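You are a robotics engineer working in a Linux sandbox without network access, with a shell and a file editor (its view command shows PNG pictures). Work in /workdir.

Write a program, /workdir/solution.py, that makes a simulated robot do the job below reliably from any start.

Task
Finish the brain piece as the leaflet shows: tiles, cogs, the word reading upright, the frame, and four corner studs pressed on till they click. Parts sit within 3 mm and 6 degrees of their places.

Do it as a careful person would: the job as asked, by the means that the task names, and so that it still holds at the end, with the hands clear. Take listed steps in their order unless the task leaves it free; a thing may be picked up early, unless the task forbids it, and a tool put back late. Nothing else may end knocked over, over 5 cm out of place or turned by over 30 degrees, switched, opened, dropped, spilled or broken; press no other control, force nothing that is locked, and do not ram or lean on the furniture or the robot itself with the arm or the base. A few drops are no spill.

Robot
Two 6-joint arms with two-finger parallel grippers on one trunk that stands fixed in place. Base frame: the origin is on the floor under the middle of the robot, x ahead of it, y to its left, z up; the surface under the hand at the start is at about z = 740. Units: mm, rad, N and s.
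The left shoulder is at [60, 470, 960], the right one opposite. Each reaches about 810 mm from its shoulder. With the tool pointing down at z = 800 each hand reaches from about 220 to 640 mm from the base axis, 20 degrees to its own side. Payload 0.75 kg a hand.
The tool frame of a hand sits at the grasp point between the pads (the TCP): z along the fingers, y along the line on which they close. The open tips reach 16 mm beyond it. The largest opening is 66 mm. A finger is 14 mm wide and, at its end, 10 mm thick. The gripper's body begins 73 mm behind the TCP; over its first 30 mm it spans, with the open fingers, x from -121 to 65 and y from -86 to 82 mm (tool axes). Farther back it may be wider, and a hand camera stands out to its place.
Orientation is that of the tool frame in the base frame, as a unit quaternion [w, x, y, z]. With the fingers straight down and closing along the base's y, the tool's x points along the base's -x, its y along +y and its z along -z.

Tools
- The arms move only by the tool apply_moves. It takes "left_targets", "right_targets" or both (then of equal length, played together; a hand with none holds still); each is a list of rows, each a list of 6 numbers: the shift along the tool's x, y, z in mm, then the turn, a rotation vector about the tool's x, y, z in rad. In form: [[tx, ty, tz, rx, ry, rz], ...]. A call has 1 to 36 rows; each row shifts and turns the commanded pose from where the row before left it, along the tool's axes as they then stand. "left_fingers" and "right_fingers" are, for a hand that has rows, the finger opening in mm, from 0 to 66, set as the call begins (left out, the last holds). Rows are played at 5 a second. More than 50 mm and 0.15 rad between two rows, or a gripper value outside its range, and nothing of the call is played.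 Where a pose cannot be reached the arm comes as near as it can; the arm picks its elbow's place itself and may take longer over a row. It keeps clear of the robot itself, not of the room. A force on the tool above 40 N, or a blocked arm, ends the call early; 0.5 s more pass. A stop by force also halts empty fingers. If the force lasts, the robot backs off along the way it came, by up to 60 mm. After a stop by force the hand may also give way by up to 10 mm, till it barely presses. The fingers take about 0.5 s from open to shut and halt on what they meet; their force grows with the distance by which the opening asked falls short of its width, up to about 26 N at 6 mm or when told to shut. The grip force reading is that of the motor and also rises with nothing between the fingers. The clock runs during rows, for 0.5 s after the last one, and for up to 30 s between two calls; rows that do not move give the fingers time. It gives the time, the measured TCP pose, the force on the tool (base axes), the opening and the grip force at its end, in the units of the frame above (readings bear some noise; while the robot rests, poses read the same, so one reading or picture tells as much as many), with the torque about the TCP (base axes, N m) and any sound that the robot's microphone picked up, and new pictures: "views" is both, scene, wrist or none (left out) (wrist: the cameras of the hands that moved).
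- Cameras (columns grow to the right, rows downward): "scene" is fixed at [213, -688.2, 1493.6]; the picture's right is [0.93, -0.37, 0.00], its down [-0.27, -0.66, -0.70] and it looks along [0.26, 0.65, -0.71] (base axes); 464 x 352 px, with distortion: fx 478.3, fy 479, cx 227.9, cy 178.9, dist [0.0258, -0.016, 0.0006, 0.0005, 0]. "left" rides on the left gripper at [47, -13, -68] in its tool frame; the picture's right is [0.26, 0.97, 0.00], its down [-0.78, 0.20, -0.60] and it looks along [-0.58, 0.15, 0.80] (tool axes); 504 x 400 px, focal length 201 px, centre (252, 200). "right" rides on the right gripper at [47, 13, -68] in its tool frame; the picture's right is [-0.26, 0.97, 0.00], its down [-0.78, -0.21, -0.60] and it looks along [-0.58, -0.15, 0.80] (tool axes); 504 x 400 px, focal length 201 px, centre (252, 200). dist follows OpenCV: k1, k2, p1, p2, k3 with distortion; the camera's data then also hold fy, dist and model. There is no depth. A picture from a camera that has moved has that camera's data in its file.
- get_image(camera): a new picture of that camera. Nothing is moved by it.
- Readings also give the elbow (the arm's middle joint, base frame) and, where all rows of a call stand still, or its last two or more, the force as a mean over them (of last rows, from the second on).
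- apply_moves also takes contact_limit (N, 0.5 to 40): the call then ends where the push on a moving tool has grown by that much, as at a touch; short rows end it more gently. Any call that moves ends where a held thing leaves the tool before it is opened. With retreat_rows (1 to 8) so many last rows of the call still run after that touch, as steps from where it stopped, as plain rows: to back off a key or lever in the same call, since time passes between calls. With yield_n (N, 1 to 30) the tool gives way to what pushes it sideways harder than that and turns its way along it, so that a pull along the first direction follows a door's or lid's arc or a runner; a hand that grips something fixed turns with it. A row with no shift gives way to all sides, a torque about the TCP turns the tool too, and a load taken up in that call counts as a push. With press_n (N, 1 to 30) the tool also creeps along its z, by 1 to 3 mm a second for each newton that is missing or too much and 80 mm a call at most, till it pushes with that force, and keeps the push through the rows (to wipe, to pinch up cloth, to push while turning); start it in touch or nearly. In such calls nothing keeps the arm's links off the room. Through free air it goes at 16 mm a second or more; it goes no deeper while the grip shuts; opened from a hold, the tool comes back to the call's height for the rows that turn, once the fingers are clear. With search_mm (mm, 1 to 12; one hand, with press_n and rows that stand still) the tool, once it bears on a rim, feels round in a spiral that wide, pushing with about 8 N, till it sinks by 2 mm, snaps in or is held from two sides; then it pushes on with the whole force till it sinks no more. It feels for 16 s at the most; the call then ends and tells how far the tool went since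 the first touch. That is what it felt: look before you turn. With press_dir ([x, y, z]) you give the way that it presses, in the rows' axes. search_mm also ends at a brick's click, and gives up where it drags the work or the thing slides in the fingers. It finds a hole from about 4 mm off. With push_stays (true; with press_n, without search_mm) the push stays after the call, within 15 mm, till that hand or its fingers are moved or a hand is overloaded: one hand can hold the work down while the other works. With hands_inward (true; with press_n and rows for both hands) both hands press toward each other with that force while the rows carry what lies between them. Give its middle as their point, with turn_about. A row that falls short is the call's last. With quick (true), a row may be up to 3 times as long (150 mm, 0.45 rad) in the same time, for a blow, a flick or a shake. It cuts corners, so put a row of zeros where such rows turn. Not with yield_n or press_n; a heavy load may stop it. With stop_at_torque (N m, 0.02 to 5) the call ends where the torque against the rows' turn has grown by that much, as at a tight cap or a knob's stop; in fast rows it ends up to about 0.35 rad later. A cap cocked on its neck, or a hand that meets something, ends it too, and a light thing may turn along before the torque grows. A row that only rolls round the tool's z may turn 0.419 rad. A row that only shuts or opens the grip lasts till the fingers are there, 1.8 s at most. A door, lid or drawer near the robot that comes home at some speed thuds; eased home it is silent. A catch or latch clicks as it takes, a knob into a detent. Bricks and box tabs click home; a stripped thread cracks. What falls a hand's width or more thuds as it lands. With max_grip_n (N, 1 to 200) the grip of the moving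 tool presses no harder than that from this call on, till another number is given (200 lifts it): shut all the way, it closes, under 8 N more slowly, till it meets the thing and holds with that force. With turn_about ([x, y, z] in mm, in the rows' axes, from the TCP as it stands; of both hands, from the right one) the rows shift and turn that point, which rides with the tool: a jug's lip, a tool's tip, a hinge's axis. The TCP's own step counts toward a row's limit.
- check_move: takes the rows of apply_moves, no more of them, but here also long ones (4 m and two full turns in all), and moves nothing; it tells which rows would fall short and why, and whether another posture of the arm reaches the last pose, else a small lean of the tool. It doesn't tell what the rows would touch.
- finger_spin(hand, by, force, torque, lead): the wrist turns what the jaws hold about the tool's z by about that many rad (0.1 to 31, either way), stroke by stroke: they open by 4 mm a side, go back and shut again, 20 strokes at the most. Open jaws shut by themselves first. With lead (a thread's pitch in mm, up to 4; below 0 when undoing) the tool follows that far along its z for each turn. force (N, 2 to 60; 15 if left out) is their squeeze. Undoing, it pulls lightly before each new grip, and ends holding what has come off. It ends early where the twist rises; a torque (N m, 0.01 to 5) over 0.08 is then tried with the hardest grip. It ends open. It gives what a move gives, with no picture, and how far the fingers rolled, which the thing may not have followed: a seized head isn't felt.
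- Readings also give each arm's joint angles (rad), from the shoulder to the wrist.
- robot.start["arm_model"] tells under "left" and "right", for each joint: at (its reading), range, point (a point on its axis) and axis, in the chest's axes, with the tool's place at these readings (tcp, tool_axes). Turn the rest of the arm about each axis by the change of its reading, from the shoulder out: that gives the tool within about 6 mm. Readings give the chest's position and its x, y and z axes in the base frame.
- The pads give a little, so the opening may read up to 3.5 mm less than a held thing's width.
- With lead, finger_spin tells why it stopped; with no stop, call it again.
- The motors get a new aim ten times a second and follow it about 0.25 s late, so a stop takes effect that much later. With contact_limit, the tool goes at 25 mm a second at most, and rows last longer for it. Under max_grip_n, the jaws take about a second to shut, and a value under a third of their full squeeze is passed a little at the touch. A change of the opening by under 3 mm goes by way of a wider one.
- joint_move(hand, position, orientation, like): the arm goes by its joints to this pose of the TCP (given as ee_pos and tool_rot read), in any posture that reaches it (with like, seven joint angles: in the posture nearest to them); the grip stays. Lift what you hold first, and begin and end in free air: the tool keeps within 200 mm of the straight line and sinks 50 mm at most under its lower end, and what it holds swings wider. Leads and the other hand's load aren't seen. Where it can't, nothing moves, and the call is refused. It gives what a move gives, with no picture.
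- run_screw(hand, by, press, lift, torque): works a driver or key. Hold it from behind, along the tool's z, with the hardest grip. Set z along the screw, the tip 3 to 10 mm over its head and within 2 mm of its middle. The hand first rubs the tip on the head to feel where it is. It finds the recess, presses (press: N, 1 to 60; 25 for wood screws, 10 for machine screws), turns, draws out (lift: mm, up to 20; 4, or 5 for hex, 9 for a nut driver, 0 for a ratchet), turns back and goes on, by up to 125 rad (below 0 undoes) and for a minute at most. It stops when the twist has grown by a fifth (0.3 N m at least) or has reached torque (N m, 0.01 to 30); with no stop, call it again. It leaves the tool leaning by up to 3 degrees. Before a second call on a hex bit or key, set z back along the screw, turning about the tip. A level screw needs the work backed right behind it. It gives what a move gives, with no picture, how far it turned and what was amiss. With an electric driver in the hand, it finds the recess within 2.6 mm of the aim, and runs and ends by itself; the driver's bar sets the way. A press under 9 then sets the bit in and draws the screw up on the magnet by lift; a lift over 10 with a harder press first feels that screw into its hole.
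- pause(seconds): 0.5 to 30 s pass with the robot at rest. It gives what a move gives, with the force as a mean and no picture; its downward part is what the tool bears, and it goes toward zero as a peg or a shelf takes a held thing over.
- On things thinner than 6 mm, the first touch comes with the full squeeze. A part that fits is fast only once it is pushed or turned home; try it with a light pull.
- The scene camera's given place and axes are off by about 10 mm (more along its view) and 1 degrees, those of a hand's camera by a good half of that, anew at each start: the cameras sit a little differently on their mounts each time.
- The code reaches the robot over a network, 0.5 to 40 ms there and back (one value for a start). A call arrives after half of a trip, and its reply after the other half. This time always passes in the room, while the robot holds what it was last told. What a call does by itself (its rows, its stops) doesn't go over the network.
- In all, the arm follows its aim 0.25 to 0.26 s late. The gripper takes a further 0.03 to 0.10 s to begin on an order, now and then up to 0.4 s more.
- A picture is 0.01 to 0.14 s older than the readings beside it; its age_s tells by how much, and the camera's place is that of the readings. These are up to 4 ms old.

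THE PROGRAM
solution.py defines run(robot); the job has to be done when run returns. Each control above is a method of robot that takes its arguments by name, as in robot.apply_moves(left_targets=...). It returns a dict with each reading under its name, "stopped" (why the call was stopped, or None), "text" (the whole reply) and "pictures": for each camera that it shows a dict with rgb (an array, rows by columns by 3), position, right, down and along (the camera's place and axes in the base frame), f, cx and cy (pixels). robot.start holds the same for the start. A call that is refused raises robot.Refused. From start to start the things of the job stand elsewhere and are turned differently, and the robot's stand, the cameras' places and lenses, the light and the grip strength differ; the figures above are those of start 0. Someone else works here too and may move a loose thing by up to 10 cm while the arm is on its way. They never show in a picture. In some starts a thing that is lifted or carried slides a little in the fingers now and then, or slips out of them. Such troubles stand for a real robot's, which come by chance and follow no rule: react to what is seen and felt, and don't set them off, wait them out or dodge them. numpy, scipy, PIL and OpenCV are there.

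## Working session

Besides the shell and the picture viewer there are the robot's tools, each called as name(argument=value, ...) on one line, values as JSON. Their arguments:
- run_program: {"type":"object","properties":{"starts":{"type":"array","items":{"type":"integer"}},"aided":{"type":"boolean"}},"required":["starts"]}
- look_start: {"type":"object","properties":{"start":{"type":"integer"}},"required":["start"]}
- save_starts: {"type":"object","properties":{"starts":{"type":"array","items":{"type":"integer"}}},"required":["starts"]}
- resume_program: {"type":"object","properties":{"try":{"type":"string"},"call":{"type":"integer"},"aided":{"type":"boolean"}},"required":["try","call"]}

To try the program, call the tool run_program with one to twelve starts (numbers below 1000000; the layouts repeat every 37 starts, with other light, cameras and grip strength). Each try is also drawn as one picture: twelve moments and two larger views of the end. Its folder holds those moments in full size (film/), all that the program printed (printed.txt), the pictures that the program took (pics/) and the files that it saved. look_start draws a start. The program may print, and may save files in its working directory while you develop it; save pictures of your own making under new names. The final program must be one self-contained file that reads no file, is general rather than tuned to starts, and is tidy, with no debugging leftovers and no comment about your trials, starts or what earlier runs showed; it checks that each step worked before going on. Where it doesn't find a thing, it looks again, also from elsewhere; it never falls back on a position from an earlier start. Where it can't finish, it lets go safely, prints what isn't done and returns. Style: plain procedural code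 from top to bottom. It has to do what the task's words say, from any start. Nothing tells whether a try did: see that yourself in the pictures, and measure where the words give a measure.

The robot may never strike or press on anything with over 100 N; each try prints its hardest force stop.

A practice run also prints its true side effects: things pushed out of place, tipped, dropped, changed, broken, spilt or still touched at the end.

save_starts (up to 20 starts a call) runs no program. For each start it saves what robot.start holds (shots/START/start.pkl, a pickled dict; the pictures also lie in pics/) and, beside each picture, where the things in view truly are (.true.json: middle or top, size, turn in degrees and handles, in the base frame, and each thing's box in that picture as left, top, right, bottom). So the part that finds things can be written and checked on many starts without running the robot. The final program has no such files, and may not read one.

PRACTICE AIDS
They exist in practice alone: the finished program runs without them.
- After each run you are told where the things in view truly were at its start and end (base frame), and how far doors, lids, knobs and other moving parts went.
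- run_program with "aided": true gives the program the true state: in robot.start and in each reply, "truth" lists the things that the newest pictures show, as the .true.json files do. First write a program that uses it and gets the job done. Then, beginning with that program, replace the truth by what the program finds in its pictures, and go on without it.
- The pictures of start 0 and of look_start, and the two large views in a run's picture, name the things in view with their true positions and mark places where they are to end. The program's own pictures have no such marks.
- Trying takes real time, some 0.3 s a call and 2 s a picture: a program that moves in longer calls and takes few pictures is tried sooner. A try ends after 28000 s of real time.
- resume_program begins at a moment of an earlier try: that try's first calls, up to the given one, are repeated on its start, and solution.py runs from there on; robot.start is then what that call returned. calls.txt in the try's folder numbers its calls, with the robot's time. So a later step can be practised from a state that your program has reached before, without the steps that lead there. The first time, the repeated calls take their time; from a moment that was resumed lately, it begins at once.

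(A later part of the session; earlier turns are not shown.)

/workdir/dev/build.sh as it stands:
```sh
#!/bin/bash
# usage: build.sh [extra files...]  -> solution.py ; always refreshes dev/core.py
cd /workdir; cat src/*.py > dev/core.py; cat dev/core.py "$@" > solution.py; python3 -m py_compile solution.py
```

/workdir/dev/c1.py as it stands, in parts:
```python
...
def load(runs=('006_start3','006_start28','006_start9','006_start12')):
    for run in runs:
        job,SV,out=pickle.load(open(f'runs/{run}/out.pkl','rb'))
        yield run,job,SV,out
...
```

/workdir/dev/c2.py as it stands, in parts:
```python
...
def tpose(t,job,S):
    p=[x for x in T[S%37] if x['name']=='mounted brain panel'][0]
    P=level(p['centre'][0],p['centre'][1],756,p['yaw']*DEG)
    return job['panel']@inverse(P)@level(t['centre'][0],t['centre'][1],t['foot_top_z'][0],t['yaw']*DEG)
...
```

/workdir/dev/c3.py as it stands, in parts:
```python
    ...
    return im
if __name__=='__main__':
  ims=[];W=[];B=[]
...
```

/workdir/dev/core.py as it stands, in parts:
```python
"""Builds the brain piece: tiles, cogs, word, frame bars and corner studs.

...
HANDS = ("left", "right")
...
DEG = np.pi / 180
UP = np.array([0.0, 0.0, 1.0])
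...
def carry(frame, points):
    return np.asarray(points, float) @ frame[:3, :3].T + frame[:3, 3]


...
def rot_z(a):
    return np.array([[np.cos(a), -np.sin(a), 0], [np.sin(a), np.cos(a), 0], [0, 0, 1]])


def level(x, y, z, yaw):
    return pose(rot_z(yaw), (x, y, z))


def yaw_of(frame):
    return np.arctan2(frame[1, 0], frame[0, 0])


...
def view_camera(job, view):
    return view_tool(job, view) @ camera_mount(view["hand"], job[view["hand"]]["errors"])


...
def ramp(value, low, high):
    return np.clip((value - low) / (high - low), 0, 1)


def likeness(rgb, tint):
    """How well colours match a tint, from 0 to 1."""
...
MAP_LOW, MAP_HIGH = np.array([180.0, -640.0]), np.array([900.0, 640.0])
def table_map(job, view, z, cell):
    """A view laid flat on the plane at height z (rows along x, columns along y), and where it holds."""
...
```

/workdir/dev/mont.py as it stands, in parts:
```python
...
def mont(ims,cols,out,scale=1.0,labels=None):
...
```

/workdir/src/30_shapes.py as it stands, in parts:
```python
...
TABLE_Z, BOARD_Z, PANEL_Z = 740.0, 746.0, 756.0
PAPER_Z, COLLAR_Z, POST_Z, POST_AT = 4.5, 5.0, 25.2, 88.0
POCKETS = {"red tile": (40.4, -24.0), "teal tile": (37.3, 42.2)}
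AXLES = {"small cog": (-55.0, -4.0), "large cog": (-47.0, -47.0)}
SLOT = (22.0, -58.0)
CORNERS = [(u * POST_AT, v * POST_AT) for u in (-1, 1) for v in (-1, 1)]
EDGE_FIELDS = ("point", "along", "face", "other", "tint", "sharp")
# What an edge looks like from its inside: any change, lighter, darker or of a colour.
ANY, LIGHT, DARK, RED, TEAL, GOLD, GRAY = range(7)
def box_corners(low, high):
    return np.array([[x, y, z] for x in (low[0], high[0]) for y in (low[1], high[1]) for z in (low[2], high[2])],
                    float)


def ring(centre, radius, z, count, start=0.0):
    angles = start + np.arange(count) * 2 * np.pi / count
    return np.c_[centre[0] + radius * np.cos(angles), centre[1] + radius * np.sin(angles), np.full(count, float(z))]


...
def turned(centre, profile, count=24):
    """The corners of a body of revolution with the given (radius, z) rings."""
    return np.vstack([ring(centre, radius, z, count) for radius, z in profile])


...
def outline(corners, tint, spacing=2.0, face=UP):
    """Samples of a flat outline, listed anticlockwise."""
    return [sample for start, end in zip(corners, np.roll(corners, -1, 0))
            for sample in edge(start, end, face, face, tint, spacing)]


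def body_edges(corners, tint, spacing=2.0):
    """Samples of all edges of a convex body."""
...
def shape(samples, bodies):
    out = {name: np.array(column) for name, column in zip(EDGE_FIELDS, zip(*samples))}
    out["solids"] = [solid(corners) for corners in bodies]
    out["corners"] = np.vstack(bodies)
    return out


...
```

View /workdir/dev/a.png

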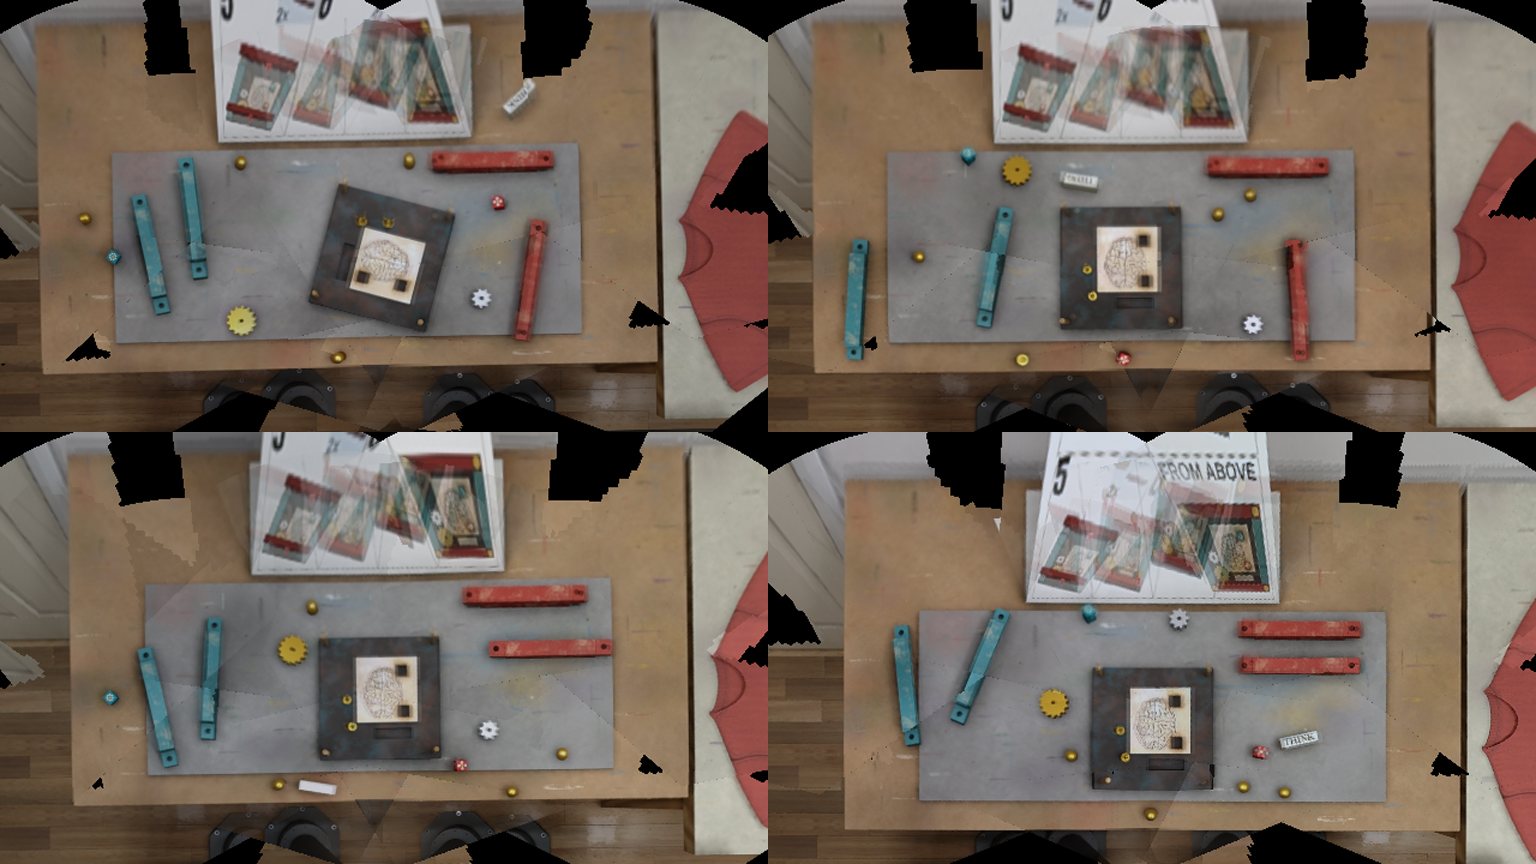

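```bash
cd /workdir; cat > src/35_parts.py <<'E'
def block_shape(size, tint):
    corners = box_corners((-size[0] / 2, -size[1] / 2, 0), (size[0] / 2, size[1] / 2, size[2]))
    return shape(body_edges(corners, tint, 1.5), [corners])


def cog_shape(teeth, root, tip):
    tooth = np.array([[np.sqrt(root ** 2 - 2.2 ** 2), -2.2, 9], [tip, -1.25, 9], [tip, 1.25, 9],
                      [np.sqrt(root ** 2 - 2.2 ** 2), 2.2, 9]])
    rim = np.vstack([tooth @ rot_z(angle).T for angle in np.arange(teeth) * 2 * np.pi / teeth])
    samples = outline(rim, ANY) + outline(ring((0, 0), 3.45, 9, 14), DARK)
    return dict(shape(samples, [turned((0, 0), [(tip, 0), (tip, 9)], 16)]))


def bar_shape(tint, tab_low, tab_high):
    middle = box_corners((-76, -12, 0), (76, 12, 18))
    tabs = box_corners((-100, -12, tab_low), (100, 12, tab_high))
    samples = [sample for sample in body_edges(middle, tint, 4) if not tab_low <= sample[0][2] <= tab_high]
    samples += [sample for sample in body_edges(tabs, tint, 4) if abs(sample[0][0]) > 76 or sample[0][2] != 9]
    for end in (-POST_AT, POST_AT):
        samples += outline(ring((end, 0), 4.65, tab_high, 16), DARK)
    return shape(samples, [middle, tabs])


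def stud_shape():
    dome = [(9.4 * np.cos(angle), 8.5 + 7 * np.sin(angle)) for angle in np.linspace(0, 1.45, 6)]
    samples = body_edges(turned((0, 0), [(9.4, 0)] + dome, 24), GOLD, 1.5)
    return shape([sample[:5] + (False,) for sample in samples], [turned((0, 0), [(9.3, 0)] + dome[::2], 12)])


def mark(drawing, z, face):
    """What is drawn on a face (8 pixels a mm, light is 1) as points with their shades."""
    drawing = cv2.GaussianBlur(drawing, (0, 0), 4)[3::6, 3::6]
    rows, columns = np.indices(drawing.shape).reshape(2, -1) * 0.75
    return {"point": np.c_[columns - columns.mean(), rows.mean() - rows, np.full(rows.shape, z)],
            "shade": drawing.ravel(), "face": face}


def flower_mark(petals, radius):
    drawing = np.zeros((120, 120), np.float32)
    cv2.circle(drawing, (60, 60), 14, 0.6, -1)
    for x, y, _ in ring((60, 60), 4.7 * 8, 0, petals):
        cv2.circle(drawing, (round(x), round(y)), round(radius * 8), 1, -1)
    return mark(drawing, 17.0, UP)


def word_mark():
    drawing = np.ones((108, 432), np.float32)
    strokes = [(x, -4, x, 4, 2.3) for x in (-20, -12.2, -5.4, -0.4, 15.9)] + [
        (-24.7, 4.7, 9, 4.7, 0.7), (10, 4.7, 23.5, 4.7, 0.5), (-23, -4.4, 6, -4.4, 0.5), (13.5, -4.4, 24.5, -4.4, 0.5),
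        (-24.3, 4.5, -24.3, 2.6, 0.8), (-15.6, 4.5, -15.6, 2.6, 0.8), (-12, 0.3, -5, 0.3, 0.8), (4.5, -4, 4.5, 4, 0.8),
        (5.3, 4, 11, -3.6, 2.2), (11.4, -4, 11.4, 4, 0.8), (17, 0, 22.5, 4.6, 0.8), (18.7, 0.6, 22.8, -3.9, 2.1)]
    for x0, y0, x1, y1, thick in strokes:
        cv2.line(drawing, (round(216 + 8 * x0), round(54 - 8 * y0)), (round(216 + 8 * x1), round(54 - 8 * y1)), 0,
                 round(8 * thick))
    return mark(drawing, 15.0, UP)


def hole_mark():
    return mark(cv2.circle(np.ones((102, 102), np.float32), (51, 51), 34, 0, -1), 0.0, -UP)


def part_kinds():
    """Each kind's shape, size, tint, how many turns about z look alike, and how low the fingertips may grip."""
    kinds = {
        "red tile": (block_shape((17, 17, 17), RED), (17, 17, 17), RED, 4, 6.0, flower_mark(4, 2.6)),
        "teal tile": (block_shape((17, 17, 17), TEAL), (17, 17, 17), TEAL, 4, 6.0, flower_mark(8, 1.4)),
        "small cog": (cog_shape(9, 12.6, 16.1), (32, 32, 9), LIGHT, ROUND, 1.8, None),
        "large cog": (cog_shape(14, 20.6, 24.1), (48, 48, 9), GOLD, ROUND, 1.8, None),
        "word": (block_shape((60, 16, 15), ANY), (60, 16, 15), LIGHT, 1, 7.0, word_mark()),
        "teal bar": (bar_shape(TEAL, 0, 9), (200, 24, 18), TEAL, 2, 7.0, None),
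        "red bar": (bar_shape(RED, 9, 18), (200, 24, 18), RED, 2, 7.0, None),
        "stud": (stud_shape(), (19, 19, 15.5), GOLD, ROUND, 2.0, hole_mark())}
    return {name: dict(model, name=name, size=np.array(size, float), colour=colour, turns=turns, grip=grip, mark=drawn)
            for name, (model, size, colour, turns, grip, drawn) in kinds.items()}


E
cat > src/60_detect.py <<'E'
# ---------------------------------------------------------------- finding things

MAP_CELL = 2.0


def map_grid(cell):
    return np.meshgrid(*(np.arange(low, high, cell) for low, high in zip(MAP_LOW, MAP_HIGH)), indexing="ij")


def in_frame(frame, x, y):
    """Places on the map in a level frame's own axes."""
    x, y = x - frame[0, 3], y - frame[1, 3]
    return x * frame[0, 0] + y * frame[1, 0], x * frame[0, 1] + y * frame[1, 1]


def balance_colours(job, hand, views):
    """Scales a camera's colours so that the board round the panel is gray."""
    u, v = in_frame(job["panel"], *map_grid(4.0))
    around = (np.maximum(abs(u), abs(v)) > 115) & (np.hypot(u, v) < 190)
    colours = np.vstack([flat[valid & around] for flat, valid in (table_map(job, view, BOARD_Z, 4.0) for view in views)])
    blueness = colours[:, 2] / (colours[:, 0] + 1)
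    job[hand]["balance"] *= 130 / np.median(colours[blueness > np.median(blueness)], axis=0)
    for view in views:
        view["rgb"] = view["raw"] * job[hand]["balance"]


def evidence_maps(job, views, z, blocks=()):
    """For each tint, how strongly the views show it at each place; nearer views count more."""
    x, y = map_grid(MAP_CELL)
    sums, weights = dict.fromkeys((RED, TEAL, GOLD, GRAY, LIGHT, DARK), 0), 1e-9
    for view in views:
        flat, valid = table_map(job, view, z, MAP_CELL)
        eye = view_camera(job, view)[:3, 3]
        weight = valid * (100 * (eye[2] - z) / ((x - eye[0]) ** 2 + (y - eye[1]) ** 2 + (eye[2] - z) ** 2)) ** 4
        shade = np.clip(flat.mean(2), 1, 255)
        usual = cv2.medianBlur(np.where(valid, shade, np.median(shade[valid])).astype(np.uint8), 41)
        shown = {tint: likeness(flat, tint) for tint in (RED, TEAL, GOLD, GRAY)}
        shown[LIGHT] = ramp(shade / (usual + 1.0), 0.95, 1.35) * shown[GRAY]
        shown[DARK] = 1 - ramp(flat.min(2), 60, 190)
        for tint in sums:
            sums[tint] = sums[tint] + weight * shown[tint]
        weights = weights + weight
    return {tint: (sums[tint] / weights).astype(np.float32) for tint in sums}, weights > 1e-6


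def scan(evidence, depth, reach, yaws, inside, outside):
    """The best contrast between the inside of a figure and its surround at each place, and its yaw.

    depth(u, v) tells how far a point lies inside the figure; inside and outside are ranges of it.
    """
    steps = np.arange(-int(reach / MAP_CELL), int(reach / MAP_CELL) + 1) * MAP_CELL
    x, y = np.meshgrid(steps, steps, indexing="ij")
    best, best_yaw = np.full(evidence.shape, -1.0), np.zeros(evidence.shape)
    for yaw in yaws:
        deep = depth(*in_frame(level(0, 0, 0, yaw), x, y))
        inner, outer = ((deep >= low) & (deep < high) for low, high in (inside, outside))
        score = cv2.filter2D(evidence, -1, np.float32(inner / inner.sum() - outer / outer.sum()),
                             borderType=cv2.BORDER_CONSTANT)
        best_yaw[score > best] = yaw
        best = np.maximum(best, score)
    return best, best_yaw


def box_depth(half_u, half_v):
    return lambda u, v: np.minimum(half_u - abs(u), half_v - abs(v))


def peak(score, yaws, z):
    at = np.unravel_index(np.argmax(score), score.shape)
    return score[at], level(*(MAP_LOW + np.array(at) * MAP_CELL), z, yaws[at])


def find_furniture(job, views):
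    """Finds the board and the leaflet's stand; False if either isn't seen."""
    maps, _ = evidence_maps(job, views, TABLE_Z + 3)
    score, yaws = scan(maps[GRAY], box_depth(160, 390), 440, np.arange(-12, 12.1, 0.5) * DEG, (0, 12), (-12, 0))
    board_score, job["board"] = peak(score, yaws, TABLE_Z)
    score, yaws = scan(1 - maps[DARK], lambda u, v: np.where(u < 30, np.minimum(u, 210 - abs(v)), 99), 240,
                       np.arange(-20, 20.1, 1) * DEG, (0, 20), (-12, 0))
    u, v = in_frame(job["board"], *map_grid(MAP_CELL))
    leaflet_score, leaflet = peak(score * (u > 140) * (abs(v) < 300), yaws, TABLE_Z)
    stand = np.array([[x, y, z] for y in (-212, 212) for x, z in ((-2, 0), (-2, 6), (130, 268), (200, 268), (200, 0))])
    job["fixed"] = [(job["board"], shape([], [box_corners((-160, -390, -5), (160, 390, BOARD_Z - TABLE_Z))])),
                    (leaflet, shape([], [stand.astype(float)]))]
    return board_score > 0.3 and leaflet_score > 0.15


def on_table(job, x, y, margin=0.0):
    u, v = in_frame(job["board"], x, y)
    return (u > margin - 210) & (u < 380 - margin) & (abs(v) < 520 - margin)


def middle_of(thing):
    return carry(thing["pose"], UP * thing["kind"]["size"][2] / 2)


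def cover(frame, corners, eyes, z):
    """The part of the map that a body covers, as seen from these places."""
    mask = np.zeros(map_grid(MAP_CELL)[0].shape, np.uint8)
    corners = carry(frame, corners)
    for eye in eyes:
        cast = eye + (corners - eye) * (eye[2] - z) / np.maximum(eye[2] - corners[:, 2:], 20)
        cv2.fillConvexPoly(mask, cv2.convexHull(np.int32(np.round((cast[:, :2] - MAP_LOW) / MAP_CELL))[:, ::-1].copy()), 1)
    return cv2.dilate(mask, np.ones((3, 3))) > 0


def detect(job, views):
    """The loose parts that the views seem to show, with rough poses."""
    z = BOARD_Z + 7
    maps, _ = evidence_maps(job, views, z)
    x, y = map_grid(MAP_CELL)
    u, v = in_frame(job["fixed"][1][0], x, y)
    free = on_table(job, x, y) & ~((u > -2) & (abs(v) < 214 + 0.25 * u))
    u, v = in_frame(job["panel"], x, y)
    for centre in CORNERS + list(AXLES.values()):
        maps[GOLD] *= np.hypot(u - centre[0], v - centre[1]) > 11
    maps[LIGHT] *= np.maximum(abs(u - 12), abs(v - 12)) > 58
    for tint in maps:
        maps[tint] *= free
    for thing in job["things"]:
        if thing["placed"]:
            maps[thing["kind"]["colour"]] *= box_depth(*thing["kind"]["size"][:2] / 2)(*in_frame(thing["pose"], x, y)) < -12
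    found = []
    for kind in sorted(job["kinds"].values(), key=lambda kind: -kind["size"][0]):
        half, evidence = kind["size"] / 2, maps[kind["colour"]]
        if half[0] > half[1]:
            depth, turns = box_depth(*half[:2]), np.arange(0, 180, 180 / half[0]) * DEG
        else:
            depth, turns = (lambda u, v: half[0] - np.hypot(u, v)), [0.0]
        score, yaws = scan(evidence, depth, half[0] + 14, turns, (1, 99), (-11, -4))
        while score.max() > LEAST_CONTRAST[kind["colour"]]:
            best, frame = peak(score, yaws, BOARD_Z)
            beyond = -depth(*in_frame(frame, x, y))
            evidence *= beyond > 6
            score[beyond < half[1] + (60 if half[0] > 50 else 0) * (abs(in_frame(frame, x, y)[1]) < 20)] = 0
            found.append({"kind": kind, "pose": frame, "score": best, "placed": False})
    return found


E
python3 - <<'E'
s=open('/workdir/src/30_shapes.py').read()
s=s.replace('EDGE_FIELDS =','ROUND = 24\nEDGE_FIELDS =')
open('/workdir/src/30_shapes.py','w').write(s)
s=open('/workdir/src/60_detect.py').read()
s=s.replace('MAP_CELL = 2.0\n','MAP_CELL = 2.0\nLEAST_CONTRAST = {RED: 0.3, TEAL: 0.3, GOLD: 0.3, LIGHT: 0.2}\n')
open('/workdir/src/60_detect.py','w').write(s)
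E
cat > dev/d1.py <<'E'
import sys,pickle,time; sys.path.insert(0,'dev'); from c2 import *
NAME={'red flower tile':'red tile','teal flower tile':'teal tile','small cog':'small cog','large cog':'large cog','word block':'word','teal frame bar':'teal bar','red frame bar':'red bar','corner stud':'stud'}
def report(job,found,S):
    used=set(); line=[]
    for t in T[S%37]:
        if t['name'] not in NAME: continue
        c=tpose(t,job,S)[:2,3]; cand=[(np.linalg.norm(f['pose'][:2,3]-c),i) for i,f in enumerate(found) if f['kind']['name']==NAME[t['name']]]
        d,i=min(cand) if cand else (999,0)
        if d<14: used.add(i); line.append('%s %.2f/%.0f'%(NAME[t['name']][:6],found[i]['score'],d))
        else: line.append('MISSED %s %s'%(t['name'],c.round()))
    print(S,' '.join(line)); print('   false:',[(f['kind']['name'],round(f['score'],2),f['pose'][:2,3].tolist()) for i,f in enumerate(found) if i not in used])
if __name__=='__main__':
  ims=[]
  for run,job,SV,out in load():
    job['kinds']=part_kinds(); job['things']=[]; t=time.time()
    for h in HANDS: balance_colours(job,h,SV[h])
    V=SV['left']+SV['right']; ok=find_furniture(job,V); t1=time.time(); found=detect(job,V)
    print(ok,job['left']['balance'],job['board'][:2,3],yaw_of(job['board'])/DEG,job['fixed'][1][0][:2,3],t1-t,time.time()-t1)
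    report(job,found,int(run.split('start')[1]))
    m,_=evidence_maps(job,V,753); ims.append((255*np.clip(np.dstack([m[TEAL],m[TEAL]+m[GOLD],m[RED]+m[GOLD]])+0.8*m[LIGHT][...,None],0,1)).astype(np.uint8)[::-1,::-1])
  mont(ims,2,'dev/a.png',1.2)
E
bash dev/build.sh; python3 dev/d1.py
```

```text
True [0.7779541 0.798005  0.8267091] [498.  62.] 1.5 [672.  66.] 5.7213945388793945 7.720646619796753
3 teal t 0.65/5 red ti 0.64/5 large  0.45/3 MISSED small cog [ 401. -162.] word 0.92/2 teal b 0.91/1 red ba 0.84/1 teal b 0.90/3 red ba 0.80/1 stud 0.74/2 stud 0.93/2 stud 0.76/3 stud 0.69/3
   false: [('word', np.float64(0.46), [670.0, -78.0]), ('word', np.float64(0.45), [664.0, 246.0]), ('word', np.float64(0.39), [398.0, -176.0]), ('word', np.float64(0.38), [672.0, -116.0]), ('word', np.float64(0.36), [666.0, 146.0]), ('word', np.float64(0.36), [664.0, 208.0]), ('word', np.float64(0.35), [666.0, 108.0]), ('word', np.float64(0.35), [670.0, -40.0]), ('word', np.float64(0.34), [416.0, -170.0]), ('word', np.float64(0.33), [762.0, -252.0]), ('word', np.float64(0.32), [636.0, 286.0]), ('word', np.float64(0.31), [438.0, 380.0]), ('word', np.float64(0.3), [668.0, 70.0]), ('word', np.float64(0.3), [416.0, 438.0]), ('word', np.float64(0.29), [520.0, 440.0]), ('word', np.float64(0.28), [352.0, 34.0]), ('word', np.float64(0.27), [734.0, -250.0]), ('word', np.float64(0.25), [708.0, -198.0]), ('word', np.float64(0.25), [420.0, -154.0]), ('word', np.float64(0.25), [768.0, -232.0]), ('word', np.float64(0.23), [798.0, 584.0]), ('word', np.float64(0.23), [382.0, -152.0]), ('word', np.float64(0.23), [730.0, -196.0]), ('word', np.float64(0.23), [582.0, 324.0]), ('word', np.float64(0.22), [628.0, -312.0]), ('word', np.float64(0.22), [496.0, -322.0]), ('word', np.float64(0.22), [650.0, -294.0]), ('word',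 np.float64(0.22), [754.0, -222.0]), ('word', np.float64(0.21), [706.0, -226.0]), ('word', np.float64(0.21), [418.0, 422.0]), ('word', np.float64(0.21), [492.0, -306.0]), ('word', np.float64(0.21), [338.0, 280.0]), ('word', np.float64(0.21), [482.0, 448.0]), ('word', np.float64(0.21), [500.0, 314.0]), ('word', np.float64(0.2), [546.0, 48.0]), ('word', np.float64(0.2), [650.0, -176.0]), ('small cog', np.float64(0.25), [420.0, 78.0]), ('small cog', np.float64(0.23), [536.0, 402.0]), ('small cog', np.float64(0.21), [340.0, 430.0]), ('small cog', np.float64(0.2), [444.0, -314.0]), ('teal tile', np.float64(0.35), [514.0, -108.0])]
True [0.8804233  0.9030656  0.96466565] [492.  52.] 0.0 [668.  52.] 5.792705059051514 7.366453170776367
28 teal t 0.83/0 red ti 0.45/5 large  0.94/0 MISSED small cog [ 357. -168.] word 0.71/7 teal b 0.86/2 red ba 0.84/1 teal b 0.93/2 red ba 0.84/3 stud 0.80/1 stud 0.65/4 stud 0.72/1 stud 0.75/1
   false: [('word', np.float64(0.6), [662.0, 230.0]), ('word', np.float64(0.56), [664.0, -126.0]), ('word', np.float64(0.53), [662.0, -88.0]), ('word', np.float64(0.53), [662.0, 192.0]), ('word', np.float64(0.51), [662.0, 92.0]), ('word', np.float64(0.46), [662.0, 154.0]), ('word', np.float64(0.44), [560.0, 96.0]), ('word', np.float64(0.44), [662.0, -50.0]), ('word', np.float64(0.4), [348.0, -158.0]), ('word', np.float64(0.38), [662.0, 54.0]), ('word', np.float64(0.37), [444.0, 490.0]), ('word', np.float64(0.35), [348.0, -186.0]), ('word', np.float64(0.34), [340.0, 26.0]), ('word', np.float64(0.33), [376.0, -168.0]), ('word', np.float64(0.32), [638.0, 282.0]), ('word', np.float64(0.32), [366.0, -152.0]), ('word', np.float64(0.27), [338.0, 90.0]), ('word', np.float64(0.27), [338.0, 262.0]), ('word', np.float64(0.27), [616.0, 130.0]), ('word', np.float64(0.26),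 [412.0, 270.0]), ('word', np.float64(0.26), [576.0, 104.0]), ('word', np.float64(0.25), [356.0, 494.0]), ('word', np.float64(0.25), [560.0, 136.0]), ('word', np.float64(0.25), [336.0, -170.0]), ('word', np.float64(0.25), [864.0, 542.0]), ('word', np.float64(0.24), [618.0, -324.0]), ('word', np.float64(0.24), [662.0, -12.0]), ('word', np.float64(0.23), [594.0, 82.0]), ('word', np.float64(0.23), [426.0, 430.0]), ('word', np.float64(0.23), [614.0, 100.0]), ('word', np.float64(0.23), [372.0, -188.0]), ('word', np.float64(0.23), [500.0, 252.0]), ('word', np.float64(0.22), [574.0, -126.0]), ('word', np.float64(0.22), [336.0, 300.0]), ('word', np.float64(0.22), [358.0, 428.0]), ('word', np.float64(0.22), [638.0, -308.0]), ('word', np.float64(0.22), [612.0, 158.0]), ('word', np.float64(0.22), [638.0, 326.0]), ('word', np.float64(0.21), [652.0, -164.0]), ('word', np.float64(0.21), [356.0, 38.0]), ('word', np.float64(0.21), [486.0, -332.0]), ('word', np.float64(0.2), [336.0, 406.0]), ('word', np.float64(0.2), [666.0, 268.0]), ('word', np.float64(0.2), [616.0, 266.0]), ('small cog', np.float64(0.27), [394.0, -16.0]), ('small cog', np.float64(0.23), [490.0, 124.0])]
True [0.7486643  0.72473866 0.74034524] [494.   8.] 1.0 [670.   8.] 5.557699680328369 8.812864065170288
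9 teal t 0.68/3 red ti 0.57/4 large  0.93/1 MISSED small cog [ 401. -175.] word 0.98/1 teal b 0.88/1 red ba 0.88/2 teal b 0.91/1 red ba 0.81/2 stud 0.70/1 stud 0.78/1 stud 0.69/0 stud 0.78/1
   false: [('word', np.float64(0.48), [668.0, -136.0]), ('word', np.float64(0.43), [662.0, 66.0]), ('word', np.float64(0.42), [668.0, -174.0]), ('word', np.float64(0.42), [666.0, -98.0]), ('word', np.float64(0.4), [664.0, 104.0]), ('word', np.float64(0.4), [664.0, 28.0]), ('word', np.float64(0.38), [416.0, -174.0]), ('word', np.float64(0.38), [664.0, 188.0]), ('word', np.float64(0.36), [400.0, -190.0]), ('word', np.float64(0.35), [664.0, 142.0]), ('word', np.float64(0.31), [494.0, 120.0]), ('word', np.float64(0.3), [310.0, 148.0]), ('word', np.float64(0.29), [402.0, 368.0]), ('word', np.float64(0.28), [304.0, 72.0]), ('word', np.float64(0.28), [532.0, 282.0]), ('word', np.float64(0.27), [486.0, 390.0]), ('word', np.float64(0.27), [446.0, 292.0]), ('word', np.float64(0.26), [578.0, -258.0]), ('word', np.float64(0.26), [342.0, 22.0]), ('word', np.float64(0.24), [644.0, -202.0]), ('word', np.float64(0.24), [416.0, -190.0]), ('word', np.float64(0.24), [664.0, -10.0]), ('word', np.float64(0.24), [342.0, -22.0]), ('word', np.float64(0.23), [448.0, 378.0]), ('word', np.float64(0.23), [326.0, 122.0]), ('word', np.float64(0.23), [578.0, -220.0]), ('word', np.float64(0.23), [626.0, 100.0]), ('word', np.float64(0.23), [322.0, 100.0]), ('word', np.float64(0.23), [452.0, 332.0]), ('word', np.float64(0.22), [432.0, -374.0]), ('word', np.float64(0.21), [496.0, 136.0]), ('word', np.float64(0.21), [288.0, 104.0]), ('word', np.float64(0.21), [400.0, -152.0]), ('word', np.float64(0.21), [320.0, 80.0]), ('word', np.float64(0.2), [290.0, 136.0]), ('word', np.float64(0.2), [378.0, -176.0]), ('word', np.float64(0.2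), [646.0, -348.0]), ('word', np.float64(0.2), [578.0, -296.0]), ('small cog', np.float64(0.26), [374.0, 0.0]), ('small cog', np.float64(0.25), [398.0, -60.0]), ('small cog', np.float64(0.23), [340.0, 378.0]), ('small cog', np.float64(0.22), [618.0, -362.0]), ('small cog', np.float64(0.22), [492.0, -368.0]), ('small cog', np.float64(0.21), [458.0, 458.0]), ('small cog', np.float64(0.2), [574.0, -366.0]), ('small cog', np.float64(0.2), [572.0, -168.0])]
True [0.7649871  0.78590655 0.8401707 ] [444.  -2.] 0.0 [620.  -2.] 5.968020439147949 8.877996444702148
12 teal t 0.78/2 red ti 0.63/4 large  0.92/2 MISSED small cog [584. -46.] word 0.68/6 teal b 0.93/2 red ba 0.87/1 teal b 0.89/1 red ba 0.87/0 stud 0.86/1 stud 0.78/2 stud 0.80/1 stud 0.83/0
   false: [('word', np.float64(0.52), [294.0, 0.0]), ('word', np.float64(0.48), [616.0, -178.0]), ('word', np.float64(0.47), [616.0, 28.0]), ('word', np.float64(0.47), [616.0, -122.0]), ('word', np.float64(0.43), [618.0, 174.0]), ('word', np.float64(0.39), [616.0, 66.0]), ('word', np.float64(0.38), [614.0, 136.0]), ('word', np.float64(0.33), [554.0, 268.0]), ('word', np.float64(0.32), [598.0, -50.0]), ('word', np.float64(0.3), [292.0, 90.0]), ('word', np.float64(0.3), [310.0, 0.0]), ('word', np.float64(0.3), [470.0, 304.0]), ('word', np.float64(0.29), [536.0, -214.0]), ('word', np.float64(0.28), [434.0, 406.0]), ('word', np.float64(0.28), [586.0, -30.0]), ('word', np.float64(0.28), [292.0, 38.0]), ('word', np.float64(0.26), [536.0, -176.0]), ('word', np.float64(0.25), [616.0, -84.0]), ('word', np.float64(0.25), [590.0, -218.0]), ('word', np.float64(0.25), [292.0, 128.0]), ('word', np.float64(0.24), [616.0, -10.0]), ('word', np.float64(0.24), [536.0, -298.0]), ('word', np.float64(0.24), [402.0, 114.0]), ('word', np.float64(0.24), [294.0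, -38.0]), ('word', np.float64(0.23), [460.0, -368.0]), ('word', np.float64(0.22), [584.0, -68.0]), ('word', np.float64(0.22), [376.0, -210.0]), ('word', np.float64(0.21), [590.0, -256.0]), ('word', np.float64(0.21), [602.0, -34.0]), ('word', np.float64(0.21), [524.0, 416.0]), ('word', np.float64(0.21), [568.0, -378.0]), ('word', np.float64(0.21), [474.0, -378.0]), ('word', np.float64(0.2), [536.0, -254.0]), ('small cog', np.float64(0.22), [520.0, -376.0]), ('small cog', np.float64(0.21), [296.0, -186.0]), ('teal tile', np.float64(0.34), [606.0, 108.0])]
```

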